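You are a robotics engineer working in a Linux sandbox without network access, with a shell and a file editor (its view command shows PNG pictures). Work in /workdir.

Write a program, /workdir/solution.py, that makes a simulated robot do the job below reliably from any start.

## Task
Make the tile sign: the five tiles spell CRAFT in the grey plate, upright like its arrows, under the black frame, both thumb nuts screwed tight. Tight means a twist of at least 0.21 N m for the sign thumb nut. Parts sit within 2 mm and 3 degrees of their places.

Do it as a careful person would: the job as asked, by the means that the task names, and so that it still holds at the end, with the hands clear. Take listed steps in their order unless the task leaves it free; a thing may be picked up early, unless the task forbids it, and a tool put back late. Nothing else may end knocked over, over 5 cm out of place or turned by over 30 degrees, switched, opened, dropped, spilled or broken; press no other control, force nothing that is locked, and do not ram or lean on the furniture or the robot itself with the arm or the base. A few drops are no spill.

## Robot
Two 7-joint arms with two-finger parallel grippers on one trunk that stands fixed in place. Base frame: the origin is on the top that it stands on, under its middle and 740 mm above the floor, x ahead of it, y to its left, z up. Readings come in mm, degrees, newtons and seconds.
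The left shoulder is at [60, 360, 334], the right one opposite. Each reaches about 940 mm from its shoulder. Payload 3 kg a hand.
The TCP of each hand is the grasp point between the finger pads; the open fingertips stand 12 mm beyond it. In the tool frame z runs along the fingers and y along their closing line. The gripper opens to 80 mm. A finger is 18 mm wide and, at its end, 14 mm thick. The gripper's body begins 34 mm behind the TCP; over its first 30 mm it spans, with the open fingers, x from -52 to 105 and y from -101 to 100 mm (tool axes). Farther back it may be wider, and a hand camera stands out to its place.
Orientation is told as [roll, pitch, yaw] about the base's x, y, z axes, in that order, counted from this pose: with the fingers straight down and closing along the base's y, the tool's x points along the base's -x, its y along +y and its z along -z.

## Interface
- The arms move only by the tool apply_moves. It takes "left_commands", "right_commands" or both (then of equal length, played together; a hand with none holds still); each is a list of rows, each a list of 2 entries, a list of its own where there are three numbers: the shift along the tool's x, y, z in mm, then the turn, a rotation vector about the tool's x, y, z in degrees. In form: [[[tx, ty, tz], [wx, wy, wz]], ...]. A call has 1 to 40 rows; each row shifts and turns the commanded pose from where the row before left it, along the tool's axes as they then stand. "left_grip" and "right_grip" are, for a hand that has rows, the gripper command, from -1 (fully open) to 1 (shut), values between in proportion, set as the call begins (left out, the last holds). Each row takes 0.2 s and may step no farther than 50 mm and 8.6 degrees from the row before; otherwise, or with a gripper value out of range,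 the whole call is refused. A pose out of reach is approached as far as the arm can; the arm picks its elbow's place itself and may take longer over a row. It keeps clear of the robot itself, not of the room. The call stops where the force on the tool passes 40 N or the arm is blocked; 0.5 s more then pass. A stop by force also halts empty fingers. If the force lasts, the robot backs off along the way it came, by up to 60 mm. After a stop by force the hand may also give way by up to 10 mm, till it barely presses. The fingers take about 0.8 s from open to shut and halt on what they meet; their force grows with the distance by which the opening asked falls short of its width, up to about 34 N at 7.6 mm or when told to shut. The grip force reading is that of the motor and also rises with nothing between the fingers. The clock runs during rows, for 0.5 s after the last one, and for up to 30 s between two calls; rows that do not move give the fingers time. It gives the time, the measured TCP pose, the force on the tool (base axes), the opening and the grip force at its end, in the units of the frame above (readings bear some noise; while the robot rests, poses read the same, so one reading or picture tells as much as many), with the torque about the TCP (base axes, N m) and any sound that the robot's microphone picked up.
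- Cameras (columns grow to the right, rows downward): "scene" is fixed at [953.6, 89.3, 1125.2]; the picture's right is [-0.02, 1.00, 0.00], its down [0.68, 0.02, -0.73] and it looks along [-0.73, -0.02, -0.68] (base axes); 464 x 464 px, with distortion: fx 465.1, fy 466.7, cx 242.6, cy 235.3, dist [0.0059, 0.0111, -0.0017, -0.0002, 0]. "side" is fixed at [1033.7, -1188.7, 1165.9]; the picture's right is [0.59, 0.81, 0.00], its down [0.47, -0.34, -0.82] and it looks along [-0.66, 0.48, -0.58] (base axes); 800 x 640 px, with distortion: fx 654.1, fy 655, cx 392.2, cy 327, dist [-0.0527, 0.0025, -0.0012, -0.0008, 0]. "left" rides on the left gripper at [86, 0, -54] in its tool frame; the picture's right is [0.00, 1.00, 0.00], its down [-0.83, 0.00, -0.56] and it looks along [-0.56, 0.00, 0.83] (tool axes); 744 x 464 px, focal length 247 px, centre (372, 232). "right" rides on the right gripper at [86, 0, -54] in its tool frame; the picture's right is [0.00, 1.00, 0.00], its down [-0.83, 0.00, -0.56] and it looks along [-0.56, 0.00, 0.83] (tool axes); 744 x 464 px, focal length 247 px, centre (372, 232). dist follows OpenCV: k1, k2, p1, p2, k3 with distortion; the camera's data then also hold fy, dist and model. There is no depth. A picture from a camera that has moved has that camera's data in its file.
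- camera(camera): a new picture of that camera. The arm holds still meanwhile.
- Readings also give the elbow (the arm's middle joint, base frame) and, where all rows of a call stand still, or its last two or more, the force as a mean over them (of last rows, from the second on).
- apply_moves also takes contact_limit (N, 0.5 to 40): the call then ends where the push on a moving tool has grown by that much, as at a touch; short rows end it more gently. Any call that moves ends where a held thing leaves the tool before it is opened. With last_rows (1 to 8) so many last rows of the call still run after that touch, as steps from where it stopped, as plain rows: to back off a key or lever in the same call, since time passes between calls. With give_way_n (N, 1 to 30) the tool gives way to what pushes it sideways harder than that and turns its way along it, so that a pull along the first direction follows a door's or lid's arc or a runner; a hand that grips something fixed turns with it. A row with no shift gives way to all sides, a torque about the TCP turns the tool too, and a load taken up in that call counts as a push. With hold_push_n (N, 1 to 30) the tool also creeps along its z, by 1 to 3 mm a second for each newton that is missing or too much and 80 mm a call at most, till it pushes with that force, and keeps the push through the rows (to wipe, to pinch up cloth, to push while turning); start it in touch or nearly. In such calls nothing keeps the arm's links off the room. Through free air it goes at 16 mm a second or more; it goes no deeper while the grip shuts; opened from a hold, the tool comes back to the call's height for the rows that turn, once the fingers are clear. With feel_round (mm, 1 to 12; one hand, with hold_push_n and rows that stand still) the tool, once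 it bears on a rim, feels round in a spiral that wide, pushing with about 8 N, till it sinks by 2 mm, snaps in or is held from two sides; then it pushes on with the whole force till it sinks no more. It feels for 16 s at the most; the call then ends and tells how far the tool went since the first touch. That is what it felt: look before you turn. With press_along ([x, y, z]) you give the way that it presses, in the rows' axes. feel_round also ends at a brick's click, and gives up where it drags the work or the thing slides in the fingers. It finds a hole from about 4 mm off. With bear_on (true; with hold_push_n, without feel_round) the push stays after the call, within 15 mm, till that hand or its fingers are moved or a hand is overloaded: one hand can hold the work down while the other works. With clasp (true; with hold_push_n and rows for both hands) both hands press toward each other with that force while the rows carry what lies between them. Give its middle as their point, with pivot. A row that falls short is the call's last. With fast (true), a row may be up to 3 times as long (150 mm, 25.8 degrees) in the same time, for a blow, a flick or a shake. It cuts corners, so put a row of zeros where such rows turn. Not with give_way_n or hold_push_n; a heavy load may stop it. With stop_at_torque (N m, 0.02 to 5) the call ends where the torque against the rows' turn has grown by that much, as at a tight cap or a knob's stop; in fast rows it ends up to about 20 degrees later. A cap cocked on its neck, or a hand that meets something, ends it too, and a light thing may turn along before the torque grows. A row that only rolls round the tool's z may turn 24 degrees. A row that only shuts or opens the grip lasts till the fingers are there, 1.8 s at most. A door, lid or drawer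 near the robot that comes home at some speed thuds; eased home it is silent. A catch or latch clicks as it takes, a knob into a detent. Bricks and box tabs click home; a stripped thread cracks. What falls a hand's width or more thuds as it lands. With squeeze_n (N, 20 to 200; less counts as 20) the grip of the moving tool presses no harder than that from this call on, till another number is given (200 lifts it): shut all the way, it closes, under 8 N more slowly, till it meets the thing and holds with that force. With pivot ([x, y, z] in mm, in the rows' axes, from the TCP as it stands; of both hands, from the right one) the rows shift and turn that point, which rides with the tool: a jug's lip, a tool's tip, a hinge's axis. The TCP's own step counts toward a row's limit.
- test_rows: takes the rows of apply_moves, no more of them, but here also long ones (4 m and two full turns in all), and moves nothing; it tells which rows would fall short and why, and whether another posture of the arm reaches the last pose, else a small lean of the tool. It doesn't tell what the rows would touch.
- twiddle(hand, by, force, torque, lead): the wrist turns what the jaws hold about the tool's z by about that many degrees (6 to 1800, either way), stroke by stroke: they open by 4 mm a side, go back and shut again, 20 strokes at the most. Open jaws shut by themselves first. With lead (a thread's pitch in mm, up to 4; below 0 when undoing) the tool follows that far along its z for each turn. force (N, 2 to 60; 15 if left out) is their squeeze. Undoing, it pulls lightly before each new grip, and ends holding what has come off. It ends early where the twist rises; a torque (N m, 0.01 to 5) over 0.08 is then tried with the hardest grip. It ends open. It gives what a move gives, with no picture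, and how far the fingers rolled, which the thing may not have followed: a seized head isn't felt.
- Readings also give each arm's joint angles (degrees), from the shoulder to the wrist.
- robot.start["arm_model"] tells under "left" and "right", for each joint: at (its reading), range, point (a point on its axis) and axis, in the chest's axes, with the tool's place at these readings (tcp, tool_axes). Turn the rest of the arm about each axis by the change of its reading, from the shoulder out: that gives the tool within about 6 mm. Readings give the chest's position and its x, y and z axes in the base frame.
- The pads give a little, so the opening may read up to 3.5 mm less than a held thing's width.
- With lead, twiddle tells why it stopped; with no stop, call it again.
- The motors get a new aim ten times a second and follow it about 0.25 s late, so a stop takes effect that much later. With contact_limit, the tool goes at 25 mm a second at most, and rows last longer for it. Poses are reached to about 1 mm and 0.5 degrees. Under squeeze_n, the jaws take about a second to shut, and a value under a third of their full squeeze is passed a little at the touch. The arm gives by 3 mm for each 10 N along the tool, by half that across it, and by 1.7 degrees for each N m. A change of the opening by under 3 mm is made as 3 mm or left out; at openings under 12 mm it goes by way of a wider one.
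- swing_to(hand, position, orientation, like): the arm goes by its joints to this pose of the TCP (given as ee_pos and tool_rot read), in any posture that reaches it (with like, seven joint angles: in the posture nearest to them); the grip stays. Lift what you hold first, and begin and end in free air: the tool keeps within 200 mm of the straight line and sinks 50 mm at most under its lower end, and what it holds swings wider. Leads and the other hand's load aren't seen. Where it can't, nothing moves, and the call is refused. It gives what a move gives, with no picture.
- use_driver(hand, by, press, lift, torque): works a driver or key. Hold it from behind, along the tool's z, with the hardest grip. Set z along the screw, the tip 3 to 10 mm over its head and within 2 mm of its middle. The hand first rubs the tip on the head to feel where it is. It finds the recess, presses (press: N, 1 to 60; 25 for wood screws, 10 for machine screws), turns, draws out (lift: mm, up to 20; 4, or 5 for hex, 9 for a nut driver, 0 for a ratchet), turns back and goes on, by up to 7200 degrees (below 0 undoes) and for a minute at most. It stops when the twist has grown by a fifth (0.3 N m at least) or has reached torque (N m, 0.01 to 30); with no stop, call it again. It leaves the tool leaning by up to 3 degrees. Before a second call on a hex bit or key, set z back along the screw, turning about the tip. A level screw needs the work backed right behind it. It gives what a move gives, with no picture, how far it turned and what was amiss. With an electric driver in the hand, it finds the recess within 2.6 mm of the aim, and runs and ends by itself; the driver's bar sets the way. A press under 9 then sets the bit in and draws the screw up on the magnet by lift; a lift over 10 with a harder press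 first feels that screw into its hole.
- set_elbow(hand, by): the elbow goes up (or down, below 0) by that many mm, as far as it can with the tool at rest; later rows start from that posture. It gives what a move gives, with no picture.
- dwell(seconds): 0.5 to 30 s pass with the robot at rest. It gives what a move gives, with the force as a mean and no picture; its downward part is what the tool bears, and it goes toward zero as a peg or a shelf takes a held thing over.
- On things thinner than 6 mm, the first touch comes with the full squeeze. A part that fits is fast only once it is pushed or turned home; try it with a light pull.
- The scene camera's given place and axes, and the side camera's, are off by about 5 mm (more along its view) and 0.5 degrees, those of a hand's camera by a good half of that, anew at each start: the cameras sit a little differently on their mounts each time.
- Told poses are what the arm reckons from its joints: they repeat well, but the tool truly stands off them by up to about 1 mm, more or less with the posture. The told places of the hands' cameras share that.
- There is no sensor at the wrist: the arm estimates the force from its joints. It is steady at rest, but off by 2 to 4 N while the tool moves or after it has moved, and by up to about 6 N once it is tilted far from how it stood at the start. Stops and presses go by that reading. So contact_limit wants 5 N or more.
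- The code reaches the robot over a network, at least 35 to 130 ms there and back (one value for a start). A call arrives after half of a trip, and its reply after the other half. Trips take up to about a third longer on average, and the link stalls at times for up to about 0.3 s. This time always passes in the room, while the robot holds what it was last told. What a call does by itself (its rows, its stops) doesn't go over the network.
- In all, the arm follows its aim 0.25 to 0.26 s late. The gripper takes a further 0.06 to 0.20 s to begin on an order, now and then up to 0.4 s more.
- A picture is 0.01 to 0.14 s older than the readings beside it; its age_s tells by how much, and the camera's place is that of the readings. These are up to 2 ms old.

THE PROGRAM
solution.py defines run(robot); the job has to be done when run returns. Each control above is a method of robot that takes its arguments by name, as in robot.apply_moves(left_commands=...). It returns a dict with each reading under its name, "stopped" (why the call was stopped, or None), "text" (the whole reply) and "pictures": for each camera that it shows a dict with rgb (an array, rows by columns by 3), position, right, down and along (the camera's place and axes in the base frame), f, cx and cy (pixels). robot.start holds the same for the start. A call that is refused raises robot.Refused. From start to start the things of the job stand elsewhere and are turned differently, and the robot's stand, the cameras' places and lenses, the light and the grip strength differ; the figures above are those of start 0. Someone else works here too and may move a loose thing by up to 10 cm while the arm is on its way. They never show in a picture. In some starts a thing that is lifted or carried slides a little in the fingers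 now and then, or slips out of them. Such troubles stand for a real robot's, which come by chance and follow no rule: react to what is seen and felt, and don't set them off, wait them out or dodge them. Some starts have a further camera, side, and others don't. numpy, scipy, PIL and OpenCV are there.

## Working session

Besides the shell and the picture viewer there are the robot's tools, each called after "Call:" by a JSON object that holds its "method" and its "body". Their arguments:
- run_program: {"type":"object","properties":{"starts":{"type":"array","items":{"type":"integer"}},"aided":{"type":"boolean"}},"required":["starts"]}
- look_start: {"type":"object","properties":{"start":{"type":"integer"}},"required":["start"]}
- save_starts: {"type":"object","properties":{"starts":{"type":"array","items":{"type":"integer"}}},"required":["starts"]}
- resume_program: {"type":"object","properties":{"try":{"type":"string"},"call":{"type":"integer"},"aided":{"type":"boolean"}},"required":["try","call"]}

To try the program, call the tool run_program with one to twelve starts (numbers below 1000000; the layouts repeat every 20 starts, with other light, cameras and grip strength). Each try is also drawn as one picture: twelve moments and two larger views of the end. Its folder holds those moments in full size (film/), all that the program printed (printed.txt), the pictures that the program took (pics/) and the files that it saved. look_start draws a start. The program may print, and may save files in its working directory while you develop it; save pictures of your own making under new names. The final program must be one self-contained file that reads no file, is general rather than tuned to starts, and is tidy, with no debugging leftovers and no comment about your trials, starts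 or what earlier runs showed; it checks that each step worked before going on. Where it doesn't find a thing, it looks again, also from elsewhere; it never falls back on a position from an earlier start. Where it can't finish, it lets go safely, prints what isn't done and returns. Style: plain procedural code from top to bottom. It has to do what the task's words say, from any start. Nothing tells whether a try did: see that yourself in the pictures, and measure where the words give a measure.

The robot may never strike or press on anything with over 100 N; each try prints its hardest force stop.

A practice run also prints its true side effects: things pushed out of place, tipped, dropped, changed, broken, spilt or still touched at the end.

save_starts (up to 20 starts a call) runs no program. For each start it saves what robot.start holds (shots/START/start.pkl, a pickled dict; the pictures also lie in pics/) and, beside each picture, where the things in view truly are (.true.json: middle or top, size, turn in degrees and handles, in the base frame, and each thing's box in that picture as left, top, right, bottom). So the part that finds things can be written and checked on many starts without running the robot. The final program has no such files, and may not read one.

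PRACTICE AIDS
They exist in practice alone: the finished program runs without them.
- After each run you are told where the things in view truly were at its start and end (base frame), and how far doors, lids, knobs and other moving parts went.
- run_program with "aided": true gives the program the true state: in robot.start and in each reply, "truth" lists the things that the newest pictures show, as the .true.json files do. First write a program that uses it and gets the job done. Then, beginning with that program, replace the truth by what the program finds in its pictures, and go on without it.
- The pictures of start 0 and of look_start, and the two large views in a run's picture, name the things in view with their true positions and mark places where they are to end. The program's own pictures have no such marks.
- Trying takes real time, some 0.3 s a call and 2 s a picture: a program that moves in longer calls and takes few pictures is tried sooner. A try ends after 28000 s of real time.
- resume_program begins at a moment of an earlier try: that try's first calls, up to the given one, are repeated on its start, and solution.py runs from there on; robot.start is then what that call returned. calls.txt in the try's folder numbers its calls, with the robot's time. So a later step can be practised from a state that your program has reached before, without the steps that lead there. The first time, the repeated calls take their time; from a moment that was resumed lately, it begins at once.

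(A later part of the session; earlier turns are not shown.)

```bash
cd /workdir && cat p0.py p1.py
```

```text
"""Makes the tile sign: five letter tiles into the plate, the frame over them, two thumb nuts tight.

Things are found by matching their edges in the pictures of the hand cameras. Lengths are in mm, angles in
degrees, and a pose is a 4 x 4 matrix in the base frame. A part's origin is the middle of its top face.
"""
import itertools

import cv2
import numpy as np
from scipy.spatial.transform import Rotation

# ---------------------------------------------------------------- the parts

WORD = "CRAFT"
PITCH = 58.0
PLATE_TOP = 11.0
TILE_HALF, TILE_THICK = 26.7, 10.0
FRAME_THICK, RAIL_MIDDLE, RAIL_WIDTH = 6.0, 33.2, 18.2
STUD_AT, STUD_TOP = 160.0, 39.0
NUT_RADIUS, NUT_DISC, NUT_HEIGHT = 14.35, 9.9, 15.0
NUTS = ("first nut", "second nut")
HUES = {"C": 0, "R": 52, "A": 125, "F": 203, "T": 273}
ARROW = [(0, 16.7), (-11.8, 1.6), (-4.25, 1.6), (-4.25, -17), (4.25, -17), (4.25, 1.6), (11.8, 1.6)]
LETTERS = {
    "C": [(-6.4, 16.4), (-9.9, 14.2), (-12.0, 12.4), (-14.8, 6.9), (-15.3, 4.4), (-15.4, -2.4), (-14.7, -6.2),
          (-13.4, -9.6), (-11.9, -11.7), (-9.1, -14.3), (-4.1, -16.3), (0.6, -16.6), (5.2, -16.5),
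          (10.9, -15.2), (12.1, -14.0), (12.7, -12.4), (12.7, -9.6), (11.4, -5.6), (10.2, -4.6), (9.0, -4.6),
          (2.7, -6.4), (1.1, -6.4), (-0.1, -5.8), (-1.7, -2.8), (-1.9, 2.5), (-0.9, 5.9), (1.1, 7.5),
          (3.4, 7.5), (9.2, 6.2), (11.1, 6.7), (12.0, 8.6), (12.9, 11.9), (12.5, 15.4), (9.8, 17.3),
          (5.2, 18.1), (-0.8, 18.0)],
    "R": [(-15.0, 15.3), (-15.3, 13.4), (-15.1, -14.3), (-13.9, -15.0), (-12.0, -15.3), (-3.4, -14.5),
          (-2.8, -13.3), (-2.9, -5.6), (-2.5, -5.2), (-2.0, -6.0), (0.4, -13.7), (1.1, -14.8), (6.9, -15.3),
          (10.9, -14.8), (13.4, -13.9), (13.9, -12.8), (13.6, -11.1), (9.3, -3.2), (9.3, -2.8), (11.9, 0.6),
          (12.6, 2.6), (13.0, 5.5), (12.8, 10.3), (10.8, 13.8), (6.5, 16.0), (1.0, 16.5), (-11.9, 16.3)],
    "A": [(5.0, 15.7), (-3.4, 15.8), (-6.9, 15.2), (-8.7, 14.4), (-16.7, -12.1), (-15.9, -13.2), (-14.1, -13.8),
          (-11.1, -14.4), (-4.7, -14.0), (-3.7, -13.1), (-3.4, -10.3), (-2.1, -9.7), (0.4, -9.8), (1.0, -12.9),
          (2.4, -13.9), (10.5, -14.5), (12.6, -13.8), (13.9, -13.0), (13.3, -10.1), (6.0, 14.4)],
    "F": [(11.1, 17.9), (-9.6, 17.9), (-12.3, 17.4), (-13.4, 15.9), (-13.3, -12.7), (-13.1, -16.3),
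          (-10.4, -16.8), (-5.9, -16.7), (0.3, -15.8), (0.3, -5.7), (8.5, -5.8), (9.4, -5.1), (10.3, -2.0),
          (10.3, 2.1), (9.8, 4.0), (8.3, 4.3), (0.8, 3.9), (0.2, 4.3), (0.2, 7.0), (0.8, 7.2), (10.5, 6.7),
          (11.1, 7.5), (11.6, 11.1), (11.5, 16.4)],
    "T": [(-14.1, 17.3), (-14.9, 16.5), (-15.6, 13.8), (-15.8, 8.5), (-15.1, 5.6), (-13.9, 4.9), (-8.6, 5.0),
          (-8.0, 4.5), (-8.0, -15.0), (-7.0, -15.8), (0.7, -15.8), (4.6, -15.1), (5.2, -14.5), (5.1, 4.6),
          (5.7, 5.1), (10.6, 5.1), (11.9, 5.9), (13.0, 11.5), (12.5, 16.7), (11.6, 17.2)],
}


# ---------------------------------------------------------------- poses

def turn(axis, degrees):
    return Rotation.from_euler(axis, degrees, degrees=True).as_matrix()


def pose_of(position=(0, 0, 0), axes=np.eye(3)):
    pose = np.eye(4)
    pose[:3, :3], pose[:3, 3] = axes, position
    return pose


def shifted(pose, by):
    return pose_of(pose[:3, 3] + by, pose[:3, :3])


def at_height(pose, z):
    return shifted(pose, (0, 0, z - pose[2, 3]))


def carry(pose, points):
    return np.asarray(points, float) @ pose[:3, :3].T + pose[:3, 3]


def yaw_of(pose):
    return np.degrees(np.arctan2(pose[1, 0] - pose[0, 1], pose[0, 0] + pose[1, 1]))


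def tilt_of(pose):
    return np.degrees(np.arccos(np.clip(pose[2, 2], -1, 1)))


def levelled(pose):
    return pose_of(pose[:3, 3], turn("z", yaw_of(pose)))


def angle_between(a, b):
    return np.degrees(Rotation.from_matrix(a[:3, :3].T @ b[:3, :3]).magnitude())


def apart(a, b):
    """Distance between two poses as seen from above."""
    return np.linalg.norm(a[:2, 3] - b[:2, 3])


# ---------------------------------------------------------------- edge models

def outline(corners, spacing, z=0.0, wall=0.0, bright=0, plain=False):
    """Samples of a polygon that has its material on the left. A row holds the point, the tangent, the height
    of the wall under the edge, whether the material is the brighter side (1), the darker (-1) or either, and
    whether wall and top look alike."""
    corners = np.array(corners, float)
    sides = np.roll(corners, -1, 0) - corners
    lengths = np.linalg.norm(sides, axis=1)
    ends = np.cumsum(lengths)
    count = int(round(ends[-1] / spacing))
    along = (np.arange(count) + 0.5) * ends[-1] / count
    side = np.searchsorted(ends, along)
    tangents = sides[side] / lengths[side, None]
    points = corners[side] + tangents * (along - ends[side] + lengths[side])[:, None]
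    ones = np.ones((count, 1))
    return np.hstack([points, z * ones, tangents, 0 * ones, wall * ones, bright * ones, plain * ones])


def rectangle(half_x, half_y):
    return np.array([(-half_x, -half_y), (half_x, -half_y), (half_x, half_y), (-half_x, half_y)])


def circle(radius, x=0.0):
    angles = np.linspace(0, 2 * np.pi, 48, endpoint=False)
    return np.column_stack([x + radius * np.cos(angles), radius * np.sin(angles)])


def block(half_x, half_y, height):
    return np.array([(x, y, z) for x, y in rectangle(half_x, half_y) for z in (0, -height)])


def pocket(letter):
    """Where a tile belongs, in the plate's frame."""
    return pose_of(((WORD.index(letter) - 2) * PITCH, 0, TILE_THICK))


def letter_edges(letter):
    return outline(LETTERS[letter], 1.5, bright=1)


def plate_edges(done):
    """The plate with the parts that are in place. Its rim is told by its skyline, under the frame by its foot."""
    rim = rectangle(175.7, 42.2)
    parts = [outline(rim[::-1], 3.0, z=-10.3, wall=0.1) if "frame" in done else outline(rim, 5.0, z=-0.7, wall=0.1)]
    for letter in WORD:
        middle = pocket(letter)[:2, 3]
        if letter in done:
            parts.append(outline(LETTERS[letter] + middle, 4.0, z=TILE_THICK, bright=1))
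        else:
            parts.append(outline(ARROW + middle, 2.5, bright=-1))
    return np.vstack(parts)


def frame_edges():
    return np.vstack([outline(rectangle(175.8, 42.3), 4.0, wall=5.6, plain=True),
                      outline(rectangle(140.1, 24.15)[::-1], 4.0, wall=5.6, plain=True)])


def nut_edges():
    return np.vstack([outline(circle(NUT_RADIUS), 2.0, wall=NUT_DISC), outline(circle(3.2)[::-1], 1.2, bright=1)])


# ---------------------------------------------------------------- pictures

def make_view(picture, tool, opening, mount):
    """A picture with its camera, corrected by mount (shift and turn in the camera's axes)."""
    left, _, right = np.linalg.svd(np.array([picture["right"], picture["down"], picture["along"]], float))
    view = {"image": cv2.GaussianBlur(np.asarray(picture["rgb"], np.float32), (0, 0), 0.6),
            "told": (np.array(picture["position"], float), left @ right), "mount": np.array(mount, float),
            "f": picture["f"], "centre": np.array([picture["cx"], picture["cy"]]) - 0.5, "tool": tool}
    view["free"] = np.zeros(view["image"].shape[:2], np.uint8)
    view["free"][4:-24, 4:-4] = 1
    margin = 1.0 if np.any(mount) else 5.0
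    for side in (-1, 1):
        finger = [(x, side * (opening / 2 + y), z) for x in (-10 - margin, 10 + margin)
                  for y, z in ((-1 - margin, 12 + margin), (17 + margin, 12 + margin), (-1 - margin, -34), (34, -34))]
        view = hiding(view, carry(tool, finger))
    return view


def camera_of(view, mount=None):
    mount = view["mount"] if mount is None else mount
    position, axes = view["told"]
    return position + mount[:3] @ axes, Rotation.from_rotvec(mount[3:], degrees=True).as_matrix() @ axes


def project(view, points, mount=None):
    position, axes = camera_of(view, mount)
    local = (points - position) @ axes.T
    return view["centre"] + view["f"] * local[..., :2] / np.maximum(local[..., 2:], 1.0)


def hiding(view, corners):
    """The view without the part of the picture that a convex body covers."""
    free = view["free"].copy()
    hull = cv2.convexHull(np.round(np.clip(project(view, corners), -5000, 5000)).astype(np.int32))
    cv2.fillConvexPoly(free, hull, 0)
    return dict(view, free=free)


def sample(image, pixels, how=cv2.INTER_LINEAR):
    pixels = np.clip(pixels, -1000, 2000).astype(np.float32)
    return cv2.remap(image, pixels[..., 0], pixels[..., 1], how)


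def from_above(view, centre, radius, cell):
    """The level plane through centre as seen from above: its points, their colours and which of them are in view."""
    steps = np.arange(-round(radius / cell), round(radius / cell) + 1) * cell
    points = np.stack(np.broadcast_arrays(centre[0] + steps[None], centre[1] + steps[:, None], centre[2]), -1)
    pixels = project(view, points)
    return points, sample(view["image"], pixels), sample(view["free"], pixels, cv2.INTER_NEAREST)


def peaks(score, spacing, count):
    """Row and column of the highest local maxima."""
    tops = np.argwhere((score >= cv2.dilate(score, np.ones((spacing, spacing), np.uint8))) & (score > 0))
    return [tuple(top) for top in tops[np.argsort(-score[tuple(tops.T)])[:count]]]


def sightings(view, edges, turns, centre, radius, cell, count):
    """Rough poses at which the picture's edges run like the model's, the likeliest first."""
    half = int(np.abs(np.linalg.norm(edges[:, :2], axis=1)).max() / cell) + 4
    points, colours, free = from_above(view, centre, (round(radius / cell) + half) * cell, cell / 2)
    colours = np.log(colours + 25)
    gx, gy = (cv2.Sobel(colours, cv2.CV_32F, *order, scale=0.25 / cell) for order in ((1, 0), (0, 1)))
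    field = np.dstack([(gx * gx - gy * gy).sum(2), 2 * (gx * gy).sum(2)])
    field *= (cv2.erode(free, np.ones((3, 3), np.uint8)) / ((gx * gx + gy * gy).sum(2) + 0.006))[..., None]
    field = np.ascontiguousarray(cv2.GaussianBlur(field, (0, 0), 1.5)[::2, ::2])
    points = points[::2, ::2][half:-half, half:-half]
    eye = camera_of(view)[0] - centre
    scores = []
    for axes in turns:
        ends = np.stack([edges[:, :3], edges[:, :3] + edges[:, 3:6]]) @ axes.T
        ends = eye[:2] + (ends[..., :2] - eye[:2]) * eye[2] / (eye[2] - ends[..., 2:])
        angles = 2 * np.arctan2(*(ends[1] - ends[0]).T[::-1])
        cells = np.clip(np.round(ends[0] / cell).astype(int) + half, 0, 2 * half)
        template = np.zeros((2 * half + 1, 2 * half + 1, 2), np.float32)
        np.add.at(template, (cells[:, 1], cells[:, 0]), -np.column_stack([np.cos(angles), np.sin(angles)]))
        scores.append(cv2.matchTemplate(field, template, cv2.TM_CCORR))
    scores = np.array(scores)
    return [pose_of(points[top], turns[np.argmax(scores[(slice(None),) + top])])
            for top in peaks(scores.max(0), 7, count)]


def find_edges(view, edges, pose, reach):
    """Looks for each visible edge sample within reach pixels of where the pose puts it. Of a wall that faces the
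    camera, the foot is sure to show, and the top may. Samples lost in glare don't count."""
    points, tangents = carry(pose, edges[:, :3]), edges[:, 3:6] @ pose[:3, :3].T
    outward = np.cross(tangents, pose[:3, 2])
    pixels = project(view, points)
    run = project(view, points + tangents) - pixels
    run /= np.linalg.norm(run, axis=1, keepdims=True) + 1e-9
    normals = run[:, ::-1] * (-1, 1)
    feet = edges.copy()
    feet[:, 2] -= edges[:, 6]
    foot_pixels = project(view, carry(pose, feet[:, :3]))
    facing = (edges[:, 6] > 0) & (((camera_of(view)[0] - points) * outward).sum(1) > 0)
    tall = facing & (np.abs(((foot_pixels - pixels) * normals).sum(1)) > 3.5)
    footed = tall | facing & (edges[:, 8] > 0)
    rows = np.vstack([edges[~facing], feet[footed], edges[tall]])
    pixels = np.vstack([pixels[~facing], foot_pixels[footed], pixels[tall]])
    normals = np.vstack([normals[~facing], normals[footed], normals[tall]])
    sure = np.arange(len(rows)) < len(rows) - tall.sum()
    shown = sample(view["free"], pixels[None], cv2.INTER_NEAREST)[0] > 0
    rows, pixels, normals, sure = rows[shown], pixels[shown], normals[shown], sure[shown]
    if not len(rows):
        return rows, pixels, normals, sure, sure, np.zeros(0)
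    steps = np.arange(-reach - 1, reach + 1.1, 0.5)
    profile = sum(sample(view["image"], (pixels + aside * normals[:, ::-1] * (-1, 1))[:, None]
                         + steps[:, None] * normals[:, None], cv2.INTER_CUBIC) for aside in (-1, 0, 1)) / 3
    change = profile[:, :-2] - profile[:, 2:]
    strength = np.where(rows[:, 7:8] == 0, np.linalg.norm(change, axis=2) / 1.73, rows[:, 7:8] * change.mean(2))
    steps = steps[2:-2]
    crest = (strength[:, 1:-1] >= strength[:, :-2]) & (strength[:, 1:-1] >= strength[:, 2:])
    best = np.argmax(crest * strength[:, 1:-1] / (1 + 0.5 * (steps / reach) ** 2), 1)
    index = np.arange(len(rows))
    before, top, after = (strength[index, best + k] for k in (0, 1, 2))
    offsets = steps[best] + 0.25 * np.clip((before - after) / (before - 2 * top + after - 1e-6), -2, 2)
    found = crest[index, best] & (top > 2.0 + 0.03 * profile.mean((1, 2)))
    washed_out = profile.mean(2).min(1) > 190
    return rows, pixels + offsets[:, None] * normals, normals, found & ~washed_out, sure & ~washed_out, offsets


def fit(edges, pose, views, slack, reaches=(5, 3, 2, 1.5, 1.5), mount_slack=(0,) * 6, axes=np.eye(3)):
    """Fits a pose, and with mount_slack also the camera's mount, to the edges in the views.
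    slack: how far the pose may be off along and about the axes. Returns the pose, the mount, and the share and
    the number of the visible samples that lie on an edge, both for the worse of the model's two directions."""
    spread = np.concatenate([slack, mount_slack, [0.4]])
    loose = np.flatnonzero(spread)
    values = np.zeros(13)

    def moved(x):
        spin = Rotation.from_rotvec(axes @ x[3:6], degrees=True).as_matrix()
        return pose_of(pose[:3, 3] + axes @ x[:3], spin @ pose[:3, :3])

    def seen_with(x):
        return [dict(view, mount=view["mount"] + x[6:12]) for view in views]

    def misses(x):
        now = moved(x)
        return np.concatenate([(((project(view, carry(now, rows[:, :3])) - hits) * normals).sum(1)
                                + x[12] * rows[:, 7])[found]
                               for view, (rows, hits, normals, found, _, _) in zip(seen_with(x), matches)])

    for reach in reaches:
        matches = [find_edges(view, edges, moved(values), reach) for view in seen_with(values)]
        miss = misses(values)
        if len(miss) < 12:
            return pose, views[0]["mount"], 0.0, 0.0
        slopes = np.column_stack([misses(values + 0.01 * np.eye(13)[k]) - miss for k in loose]) / 0.01
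        step = np.zeros(len(loose))
        for scale in (1.0, 0.5, 0.3, 0.25):
            weights = 1 / (1 + ((miss + slopes @ step) / (scale * reach)) ** 2) ** 2 / (0.4 * reach) ** 2
            step = -np.linalg.solve((slopes.T * weights) @ slopes + np.diag(spread[loose] ** -2.0),
                                    slopes.T @ (weights * miss) + values[loose] / spread[loose] ** 2)
        values[loose] += step
    on_edge, lengthwise = [], []
    for view in seen_with(values):
        rows, _, _, found, sure, offsets = find_edges(view, edges, moved(values), 3)
        on_edge.append((found & (np.abs(offsets - values[12] * rows[:, 7]) < 0.8))[sure])
        lengthwise.append((np.abs(rows[:, 3]) > 0.707)[sure])
    on_edge, lengthwise = np.concatenate(on_edge), np.concatenate(lengthwise)
    groups = [on_edge[lengthwise], on_edge[~lengthwise]]
    share = min([group.mean() for group in groups if len(group) > 5], default=0.0)
    return moved(values), views[0]["mount"] + values[6:12], share, min(group.sum() for group in groups)


def brass_spots(view, centre, radius, count):
    """Places whose colour stands out as brass does."""
    points, colours, free = from_above(view, centre, radius + 40, 2.0)
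    red, green, blue = np.moveaxis(np.log(colours + 12), 2, 0)
    brass = np.clip(np.minimum(2 * green - red - blue, 6 * (red - green) + 0.6), 0, 0.9) * free
    around = cv2.morphologyEx(cv2.GaussianBlur(brass, (0, 0), 1.5), cv2.MORPH_TOPHAT, np.ones((21, 21), np.uint8))
    score = cv2.GaussianBlur(around, (0, 0), 4) - cv2.GaussianBlur(around, (0, 0), 12) - 0.03
    return [points[20:-20, 20:-20][top] for top in peaks(score[20:-20, 20:-20], 15, count)]
```

```bash
cd /workdir && cat p2.py p3.py
```

```text
# ---------------------------------------------------------------- the arms

HANDS = ("left", "right")
SIDE = {"left": 1, "right": -1}
SHOULDER = {"left": np.array([60.0, 360.0, 334.0]), "right": np.array([60.0, -360.0, 334.0])}
MIRROR = {"left": np.array([-1, 1, -1, 1, -1, 1, -1]), "right": np.ones(7)}
JOINT_LOW = np.array([-164.0, -99.0, -164.0, 6.0, -164.0, -33.0, -209.0])
JOINT_HIGH = np.array([164.0, 99.0, 164.0, 174.0, 164.0, 179.0, 119.0])
UPPER_ARM, FOREARM, WRIST = np.array([82.5, 0, 316.0]), np.array([-82.5, 0, 384.0]), np.array([-88.0, 0, 207.0])
DOWN = np.diag([-1.0, 1.0, -1.0])
STILL = [[0.0, 0.0, 0.0], [0.0, 0.0, 0.0]]
FINGERTIP = 12.0
CARRY_HEIGHT, SWING_HEIGHT = 66.0, 135.0


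def pointing_down(position, yaw):
    return pose_of(position, turn("z", yaw) @ DOWN)


def heading(tool):
    """The yaw of a tool that points down."""
    return np.degrees(np.arctan2(-tool[0, 1], tool[1, 1]))


def from_shoulder(hand, pose):
    return np.linalg.norm(pose[:2, 3] - SHOULDER[hand][:2])


def tool_at(hand, joints):
    joints = joints * MIRROR[hand]
    arm = turn("ZYZ", joints[:3])
    forearm = arm @ turn("y", joints[3])
    wrist = forearm @ turn("ZY", joints[4:6])
    return pose_of(SHOULDER[hand] + arm @ UPPER_ARM + forearm @ FOREARM + wrist @ WRIST, wrist @ turn("z", joints[6]))


def folded(joints):
    """Whether the wrist is doubled back, as it has to be close to the arm's own foot."""
    return abs(joints[4]) > 90


def lifted(tool, z=CARRY_HEIGHT):
    return at_height(tool, max(tool[2, 3], z))


def easiest_posture(hand, tool):
    """Solves the arm for each angle of its last joint. Returns how awkward the best posture is, and its angles."""
    mirror = MIRROR[hand]
    last = np.arange(JOINT_LOW[6] + 8, JOINT_HIGH[6] - 8, 1.5) * mirror[6]
    wrist = tool[:3, :3] @ turn("z", -last)
    span = (tool[:3, 3] - SHOULDER[hand]) @ wrist - WRIST
    upper, fore = np.linalg.norm(UPPER_ARM), np.linalg.norm(FOREARM)
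    bend = ((span ** 2).sum(1) - upper ** 2 - fore ** 2) / (2 * upper * fore)
    fourth = np.degrees(np.arccos(np.clip(bend, -1, 1)) + np.arccos(UPPER_ARM @ FOREARM / upper / fore))
    reach = turn("y", -fourth) @ UPPER_ARM + FOREARM
    slant = reach[:, 2] / np.hypot(span[:, 0], span[:, 2])
    best = (np.inf, None)
    for branch in (1, -1):
        sixth = np.degrees(np.arctan2(-span[:, 0], span[:, 2]) + branch * np.arccos(np.clip(slant, -1, 1)))
        across = np.einsum("nij,nj->ni", turn("y", sixth), span)
        fifth = np.degrees(np.arctan2(0, reach[:, 0]) - np.arctan2(across[:, 1], across[:, 0]))
        arm = wrist @ turn("y", -sixth) @ turn("z", -fifth) @ turn("y", -fourth)
        for flip in (1, -1):
            joints = np.column_stack([np.degrees(np.arctan2(flip * arm[:, 1, 2], flip * arm[:, 0, 2])),
                                      np.degrees(flip * np.arccos(np.clip(arm[:, 2, 2], -1, 1))),
                                      np.degrees(np.arctan2(flip * arm[:, 2, 1], -flip * arm[:, 2, 0])),
                                      fourth, (fifth + 180) % 360 - 180, (sixth + 180) % 360 - 180, last]) * mirror
            margin = np.minimum(joints - JOINT_LOW, JOINT_HIGH - joints) - (0, 0, 0, 2.5, 0, 0, 6)
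            cost = ((3 / np.maximum(margin, 0.1)).sum(1) + np.abs(joints[:, 4]) / 60
                    + (np.abs(joints[:, 0]) + np.abs(joints[:, 2])) / 120 + (326 - (arm @ UPPER_ARM)[:, 2]) / 200
                    + np.maximum(62 - fourth, 0) / 6)
            sideways = np.abs(np.abs(joints[:, 4]) - 85) < 32
            cost[(np.abs(bend) > 1) | (np.abs(slant) > 1) | (margin.min(1) < 1.5) | (fourth < 46) | sideways] = np.inf
            if cost.min() < best[0]:
                best = (cost.min(), joints[np.argmin(cost)])
    return best


def effort(hand, tool):
    """How awkward it is to work at this pose; infinite where the arm cannot."""
    if from_shoulder(hand, tool @ pose_of((0, 0, -100))) < 212:
        return np.inf
    rim = carry(tool, [(105, 0, -50), (-52, 0, -50)] + [(x, y, -50) for x, y in rectangle(26, 100)])
    room = min(np.linalg.norm(rim[:, :2] - SHOULDER[side][:2], axis=1).min() for side in HANDS)
    return max(easiest_posture(hand, tool)[0], easiest_posture(hand, lifted(tool))[0]) + np.clip(112 - room, 0, 30)


def act(job, control, **arguments):
    reply = getattr(job["robot"], control)(**arguments)
    if "left_ee_pos" in reply:
        job["now"] = reply
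    return reply


def tool_pose(job, hand):
    return pose_of(job["now"][hand + "_ee_pos"], turn("xyz", job["now"][hand + "_tool_rot"]) @ DOWN)


def opening(job, hand):
    return job["now"][hand + "_gripper_width"]


def posture(job, hand):
    return np.array(job["now"][hand + "_joint angles"])


def rows_along(start, path, step=40.0, twist=8.0):
    rows = []
    for goal in path:
        shift = goal[:3, 3] - start[:3, 3]
        spin = Rotation.from_matrix(start[:3, :3].T @ goal[:3, :3]).as_rotvec(degrees=True)
        count = int(np.ceil(max(np.linalg.norm(shift) / step, np.linalg.norm(spin) / twist, 1e-6)))
        for k in range(count):
            axes = start[:3, :3] @ Rotation.from_rotvec(spin * k / count, degrees=True).as_matrix()
            rows.append([(shift @ axes / count).tolist(), (spin / count).tolist()])
        start = goal
    return rows


def follow(job, hand, path, step=40.0, **options):
    """Moves the tool straight through these poses. Returns why it was stopped, or None."""
    start = job["aim"][hand]
    rows = rows_along(start, path, step)
    job["parked"].discard(hand)
    job["aim"][hand] = path[-1]
    for first in range(0, len(rows), 40):
        stopped = act(job, "apply_moves", **{hand + "_commands": rows[first:first + 40]}, **options)["stopped"]
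        tool = tool_pose(job, hand)
        if stopped:
            upright = len(path) == 1 and apart(start, path[0]) < 3 and apart(tool, path[0]) < 3
            job["aim"][hand] = at_height(path[0], tool[2, 3]) if upright else tool
            return stopped
    if np.linalg.norm(tool[:3, 3] - path[-1][:3, 3]) > 6 or angle_between(tool, path[-1]) > 4:
        job["aim"][hand] = tool
        return "fell short"
    return None


def within_reach(job, hand, path):
    rows = rows_along(job["aim"][hand], path, 50.0, 20.0)
    return "fall short" not in act(job, "test_rows", **{hand + "_commands": rows[:40]})["text"]


def some_posture_reaches(job, hand, goal):
    rows = rows_along(job["aim"][hand], [goal], 2000.0, 200.0)
    return "no clear posture" not in act(job, "test_rows", **{hand + "_commands": rows})["text"]


def set_fingers(job, hand, width, **options):
    grip = float(np.clip(1 - width / 40, -1, 1))
    act(job, "apply_moves", **{hand + "_commands": [STILL], hand + "_grip": grip}, **options)


def clear_above(hand, tool, joints):
    """The nearest pose from which the arm can swing in a posture of this kind: high enough and off both feet."""
    outward, off_other = (np.append(tool[:2, 3] - SHOULDER[side][:2], 0) / from_shoulder(side, tool)
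                          for side in (hand, other(hand)))
    tool = lifted(tool, SWING_HEIGHT)
    while from_shoulder(other(hand), tool) < 280:
        tool = shifted(tool, 10 * off_other - 5 * outward)
    for pose in (shifted(tool, distance * outward) for distance in range(0, 130, 10)):
        there = easiest_posture(hand, pose)[1]
        if there is not None and folded(there) == folded(joints) and there[3] < 168 and there[5] > -28:
            return pose
    return tool


def go_by_joints(job, hand, goal, joints, halvings=3):
    """Swings to a pose in about this posture. A way that the robot refuses is taken in halves."""
    try:
        return not act(job, "swing_to", hand=hand, position=goal[:3, 3].tolist(), like=joints.tolist(), orientation=(
            Rotation.from_matrix(goal[:3, :3] @ DOWN).as_euler("xyz", degrees=True).tolist()))["stopped"]
    except job["robot"].Refused:
        middle = (posture(job, hand) + joints) / 2
        return (halvings > 0 and go_by_joints(job, hand, lifted(tool_at(hand, middle), SWING_HEIGHT), middle, halvings - 1)
                and go_by_joints(job, hand, goal, joints, halvings - 1))


def swing(job, hand, goal):
    """Rises, and goes by the joints to a pose in free air. Tells whether it arrived."""
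    start, joints = job["aim"][hand], easiest_posture(hand, goal)[1]
    if joints is None:
        return False
    if start[2, 3] < SWING_HEIGHT - 5:
        follow(job, hand, [lifted(start), clear_above(hand, start, posture(job, hand))])
        if tool_pose(job, hand)[2, 3] < SWING_HEIGHT - 35:
            return False
    job["parked"].discard(hand)
    arrived = go_by_joints(job, hand, goal, joints) and np.linalg.norm(tool_pose(job, hand)[:3, 3] - goal[:3, 3]) < 6
    job["aim"][hand] = goal if arrived else tool_pose(job, hand)
    return arrived


def park(job, hand):
    """Holds an arm high over its own side, where the other one can pass under it."""
    if hand not in job["parked"] and swing(job, hand, pointing_down((430, 390 * SIDE[hand], 540), 0)):
        job["parked"].add(hand)


def other(hand):
    return HANDS[hand == "left"]


def low_path(job, hand, goal):
    """The straight way to the goal just over the work, turning the way that the last joint allows."""
    start = job["aim"][hand]
    bearing = [np.degrees(np.arctan2(*(pose[1::-1, 3] - SHOULDER[hand][1::-1]))) for pose in (start, goal)]
    spins = (heading(goal) - heading(start) + 180) % 360 - 180 + np.array([-360, 0, 360])
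    last_joint = posture(job, hand)[6] + SIDE[hand] * (spins - bearing[1] + bearing[0])
    spin = spins[np.argmin(np.abs(last_joint - (JOINT_LOW[6] + JOINT_HIGH[6]) / 2))]
    first, last = lifted(start), lifted(goal)
    between = [pose_of(first[:3, 3] + part * (last[:3, 3] - first[:3, 3]), turn("z", part * spin) @ first[:3, :3])
               for part in (0, 1 / 3, 2 / 3)]
    return between + [last, goal]


def travel(job, hand, goal):
    """Brings the tool to a pose over the work. A load is carried low where the arm's posture allows."""
    start, load, joints = job["aim"][hand], job["held"][hand], easiest_posture(hand, lifted(goal))[1]
    if joints is None:
        return False
    path = low_path(job, hand, goal)
    near = np.linalg.norm(goal[:3, 3] - start[:3, 3]) < 130 and angle_between(start, goal) < 60
    roomy = min(from_shoulder(hand, pose) for pose in path) > 295
    alike = folded(joints) == folded(posture(job, hand))
    if (load == "frame" or alike and (near or load and roomy)) and within_reach(job, hand, path):
        return follow(job, hand, path, 30.0) is None
    above, path = clear_above(hand, goal, joints), [lifted(goal), goal]
    if load == "frame" or not swing(job, hand, above):
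        return False
    return np.allclose(above, goal) or within_reach(job, hand, path) and follow(job, hand, path) is None


def viewpoints(hand, tool):
    """This pose, then others for when glare hides a thing or it is out of view: turned, and higher up."""
    yield tool
    turned = [pose_of(tool[:3, 3], turn("z", spin) @ tool[:3, :3]) for spin in (50, -50)]
    for pose in sorted(turned, key=lambda pose: effort(hand, pose)):
        if effort(hand, pose) < 10:
            yield pose
            break
    yield clear_above(hand, lifted(tool, 210), np.zeros(7))


def line_up(job, hand, goal, spin_leeway=0.5):
    """Brings the tool closely to a pose. Its joints stick near their aim, so it comes in afresh each time,
    aiming off by what it missed."""
    aim = goal
    for _ in range(5):
        follow(job, hand, [pose_of(aim[:3, 3] + (0, 0, 4), turn("z", 1.5) @ aim[:3, :3])], 15.0)
        follow(job, hand, [aim], 2.0)
        tool = tool_pose(job, hand)
        spin = (heading(goal) - heading(tool) + 180) % 360 - 180
        if apart(tool, goal) < 0.5 and abs(spin) < spin_leeway:
            break
        aim = pose_of(aim[:3, 3] + np.clip(goal[:3, 3] - tool[:3, 3], -1, 1) * (0.5, 0.5, 0),
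                      turn("z", 0.7 * np.clip(spin, -0.5, 0.5)) @ aim[:3, :3])


def sink(job, hand, z, force=6):
    """Lowers the tool to this height or until it touches. Returns how far it stayed above."""
    follow(job, hand, [at_height(job["aim"][hand], z)], 3.0, contact_limit=force)
    return tool_pose(job, hand)[2, 3] - z


# ---------------------------------------------------------------- finding things

LOOKOUTS = [(460, 300, 300, 180), (460, 30, 300, 180), (400, 280, 300, 0), (400, 120, 280, 90), (420, 330, 280, -90),
            (400, 0, 300, 0), (380, 380, 200, 160)]
TABLE_MIDDLE, TABLE_RADIUS, TABLE_CELL = np.array([400.0, 0.0, 0.0]), 500.0, 5.0


def solid(name):
    if name in NUTS:
        return np.array([(x, y, z) for x, y in circle(NUT_RADIUS + 0.5)[::4] for z in (0, -NUT_DISC - 2)])
    if name in ("plate", "frame"):
        return block(176, 42.5, PLATE_TOP if name == "plate" else FRAME_THICK)
    return block(TILE_HALF, TILE_HALF, TILE_THICK)


def edges_of(job, name):
    if name in NUTS:
        return nut_edges()
    if name == "plate":
        return plate_edges(job["done"])
    return frame_edges() if name == "frame" else letter_edges(name)


def look(job, hand):
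    picture = act(job, "camera", camera=hand)["pictures"][hand]
    return make_view(picture, tool_pose(job, hand), opening(job, hand), job["mount"][hand])


def right_colour(name, pose, view):
    if name in NUTS:
        spots, hue, leeway, vivid = circle(9.0), 46, 20, 0.2
    elif name in HUES:
        spots, hue, leeway, vivid = outline(rectangle(22, 22), 4.0)[:, :2], HUES[name], 28, 0.15
    elif name == "frame":
        spots = outline(rectangle(148, RAIL_MIDDLE), 10.0)[:, :2]
    else:
        return True
    pixels = project(view, carry(pose, np.column_stack([spots, np.zeros(len(spots))])))[None]
    colours = sample(view["image"], pixels)[sample(view["free"], pixels, cv2.INTER_NEAREST) > 0]
    if len(colours) < len(spots) / 2:
        return False
    if name == "frame":
        return np.mean(colours.max(1) < 0.85 * np.median(view["image"].max(2))) > 0.6
    hues, saturations, _ = cv2.cvtColor(colours[None] / 255, cv2.COLOR_RGB2HSV)[0].T
    return np.mean((np.abs((hues - hue + 180) % 360 - 180) < leeway) & (saturations > vivid)) > 0.45


def leaning(tilts, directions, yaws):
    return [turn("z", way) @ turn("y", tilt) @ turn("z", yaw - way)
            for tilt in tilts for way in np.arange(0, 360, 360 / directions) for yaw in yaws]


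def guesses(job, name, view, centre, radius):
    """Batches of rough poses of a thing near centre, the cheap and likely ones first."""
    edges = edges_of(job, name)
    cell = float(np.clip(np.linalg.norm(camera_of(view)[0] - centre) / 170, 1.2, 2.0))
    if name in NUTS:
        for spot in brass_spots(view, centre, radius, 5):
            yield (sightings(view, edges, [np.eye(3)], spot, 16, cell * 0.6, 2)
                   + sightings(view, edges, leaning((25, 45, 65), 12, [0]), spot, 16, cell * 0.6, 3))
    elif name in HUES:
        edges = np.vstack([edges, outline(rectangle(TILE_HALF, TILE_HALF), 3.3)])
        yield sightings(view, edges, leaning([0], 1, range(0, 360, 10)), centre, radius, cell, 4)
        if radius < 200:
            yield sightings(view, edges, leaning((20, 40), 8, range(0, 360, 12)), centre, radius, cell, 4)
    elif name == "plate":
        yield sightings(view, edges, leaning([0], 1, range(0, 360, 2)), centre, radius, 3, 5)
    else:
        level = sightings(view, edges, leaning([0], 1, range(0, 180, 2)), centre, radius, 3, 5)
        yield level
        for pose in level[:3]:
            turns = [turn("ZYX", (yaw_of(pose) + yaw, pitch, roll)) for yaw in range(-10, 11, 2)
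                     for pitch in (-6, -3, 0, 3, 6) for roll in range(-24, 25, 6)]
            yield sightings(view, edges, turns, pose[:3, 3], 30, 3, 2)


def refine(job, name, pose, views):
    """The pose that fits the views best near the given one, and how well it does; level unless it clearly leans."""
    edges = edges_of(job, name)
    if name == "plate":
        calibrated = np.any(views[0]["mount"])
        pose = at_height(pose, PLATE_TOP) if calibrated else pose
        slack = (6, 6, 0.15, 0.05, 0.05, 3) if calibrated else (6, 6, 4, 0.2, 0.2, 3)
        pose, _, share, count = fit(edges, pose, views, slack, (7, 4, 2, 1.5, 1.5))
        return pose, share * (count >= 12)
    spin = 0.01 if name in NUTS else 6
    reaches = (8, 6, 4, 3, 2, 1.5, 1.5) if name == "frame" else (4, 3, 2, 1.5, 1.5)
    flat, _, flat_share, flat_count = fit(edges, levelled(pose), views, (6, 6, 6, 0, 0, spin), reaches)
    start = flat if tilt_of(pose) < 1 else pose
    tilted, _, share, count = fit(edges, start, views, (6, 6, 6, 8, 8, spin), reaches)
    if tilt_of(tilted) < (1.5 if name == "frame" else 4) or flat_share > share - 0.04 and tilt_of(tilted) < 14:
        tilted, share, count = flat, flat_share, flat_count
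    return tilted, share * (count >= (14 if name in NUTS else 22))


def plausible(job, name, pose, view):
    """Whether a thing can lie so: on the table, its top in sight, in its own colour and not inside another."""
    sight = camera_of(view)[0] - pose[:3, 3]
    twin = job["where"].get(NUTS[name == NUTS[0]] if name in NUTS else "plate" if name == "frame" else None)
    return (-5 < pose[2, 3] < 62 and sight @ pose[:3, 2] > 0.25 * np.linalg.norm(sight) and right_colour(name, pose, view)
            and (twin is None or apart(twin, pose) > 22 or name == "frame" and pose[2, 3] > twin[2, 3] + 8))


def spot(job, name, view, centre, radius):
    """Where a thing is in this view, within radius of centre, or None."""
    found, enough = [], 0.56 if name == "frame" else 0.8
    for batch in guesses(job, name, view, np.array(centre, float), radius):
        for guess in batch:
            pose, share = refine(job, name, guess, [view])
            if share > enough and plausible(job, name, pose, view):
                found.append((share, pose))
        if found and max(share for share, _ in found) > (1 + enough) / 2:
            break
    return max(found, key=lambda pair: pair[0])[1] if found else None


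def note_bare_table(job, view):
    _, colours, free = from_above(view, TABLE_MIDDLE, TABLE_RADIUS, TABLE_CELL)
    greenness = np.log((colours[..., 1] + 12) / (colours[..., 0] + 12))
    bare = greenness > np.percentile(greenness[free > 0], 75) - 0.18
    job["bare"] += np.where(bare, 1, -2) * (free > 0)


def survey(job, names):
    """Looks over the table from one lookout after another, each time from a new one, until these things are found."""
    for name in names:
        job["where"].pop(name, None)
    for x, y, z, yaw in np.roll(LOOKOUTS, -next(job["surveys"]), 0):
        for hand in HANDS:
            missing = [name for name in names if name not in job["where"]]
            if not missing:
                return True
            if y < 300 or apart(job["aim"][other(hand)], pose_of((x, y * SIDE[hand], 0))) < 480:
                park(job, other(hand))
            if not swing(job, hand, pointing_down((x, y * SIDE[hand], z), yaw * SIDE[hand])):
                continue
            view = look(job, hand)
            note_bare_table(job, view)
            for name in missing:
                centre = (390, y * SIDE[hand], PLATE_TOP if name == "plate" else 22)
                pose = spot(job, name, view, centre, 300)
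                if pose is not None:
                    job["where"][name] = pose
    return all(name in job["where"] for name in names)


def calibrate(job, hand):
    """Finds how the hand's camera sits on its mount, from views of the plate all round."""
    park(job, other(hand))
    plate, views, poses = job["where"]["plate"], [], []
    away = -SIDE[hand] * np.sign(plate[1, 0])
    rounds = [[pointing_down((*carry(plate, (away * along, 0, 0))[:2], SWING_HEIGHT), yaw_of(plate) + spin + offset)
               for along, spin in ((0, 90), (70, 0), (70, -90), (0, 180))] for offset in (0, 22, -22, 45)]
    for post in min(rounds, key=lambda posts: sum(min(effort(hand, post), 20) for post in posts)):
        if swing(job, hand, post):
            view = look(job, hand)
            pose = spot(job, "plate", view, plate[:3, 3], 40)
            if pose is not None:
                views.append(view)
                poses.append(pose)
    if len(views) < 3:
        return False
    terms = np.vstack([np.hstack([np.eye(3)[:, :2], -view["told"][1].T]) for view in views])
    seen = np.concatenate([pose[:3, 3] - (0, 0, PLATE_TOP) for pose in poses])
    x, y, *shift = np.linalg.lstsq(terms, seen, rcond=None)[0]
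    views = [dict(view, mount=view["mount"] + (*shift, 0, 0, 0)) for view in views]
    plate = pose_of((x, y, PLATE_TOP), levelled(poses[0])[:3, :3])
    plate, mount, share, _ = fit(edges_of(job, "plate"), plate, views, (3, 3, 0, 0, 0, 2),
                                 mount_slack=(3, 3, 3, 0.3, 0.3, 0.3))
    if share < 0.8:
        return False
    job["mount"][hand], job["where"]["plate"] = mount, plate
    return True
```

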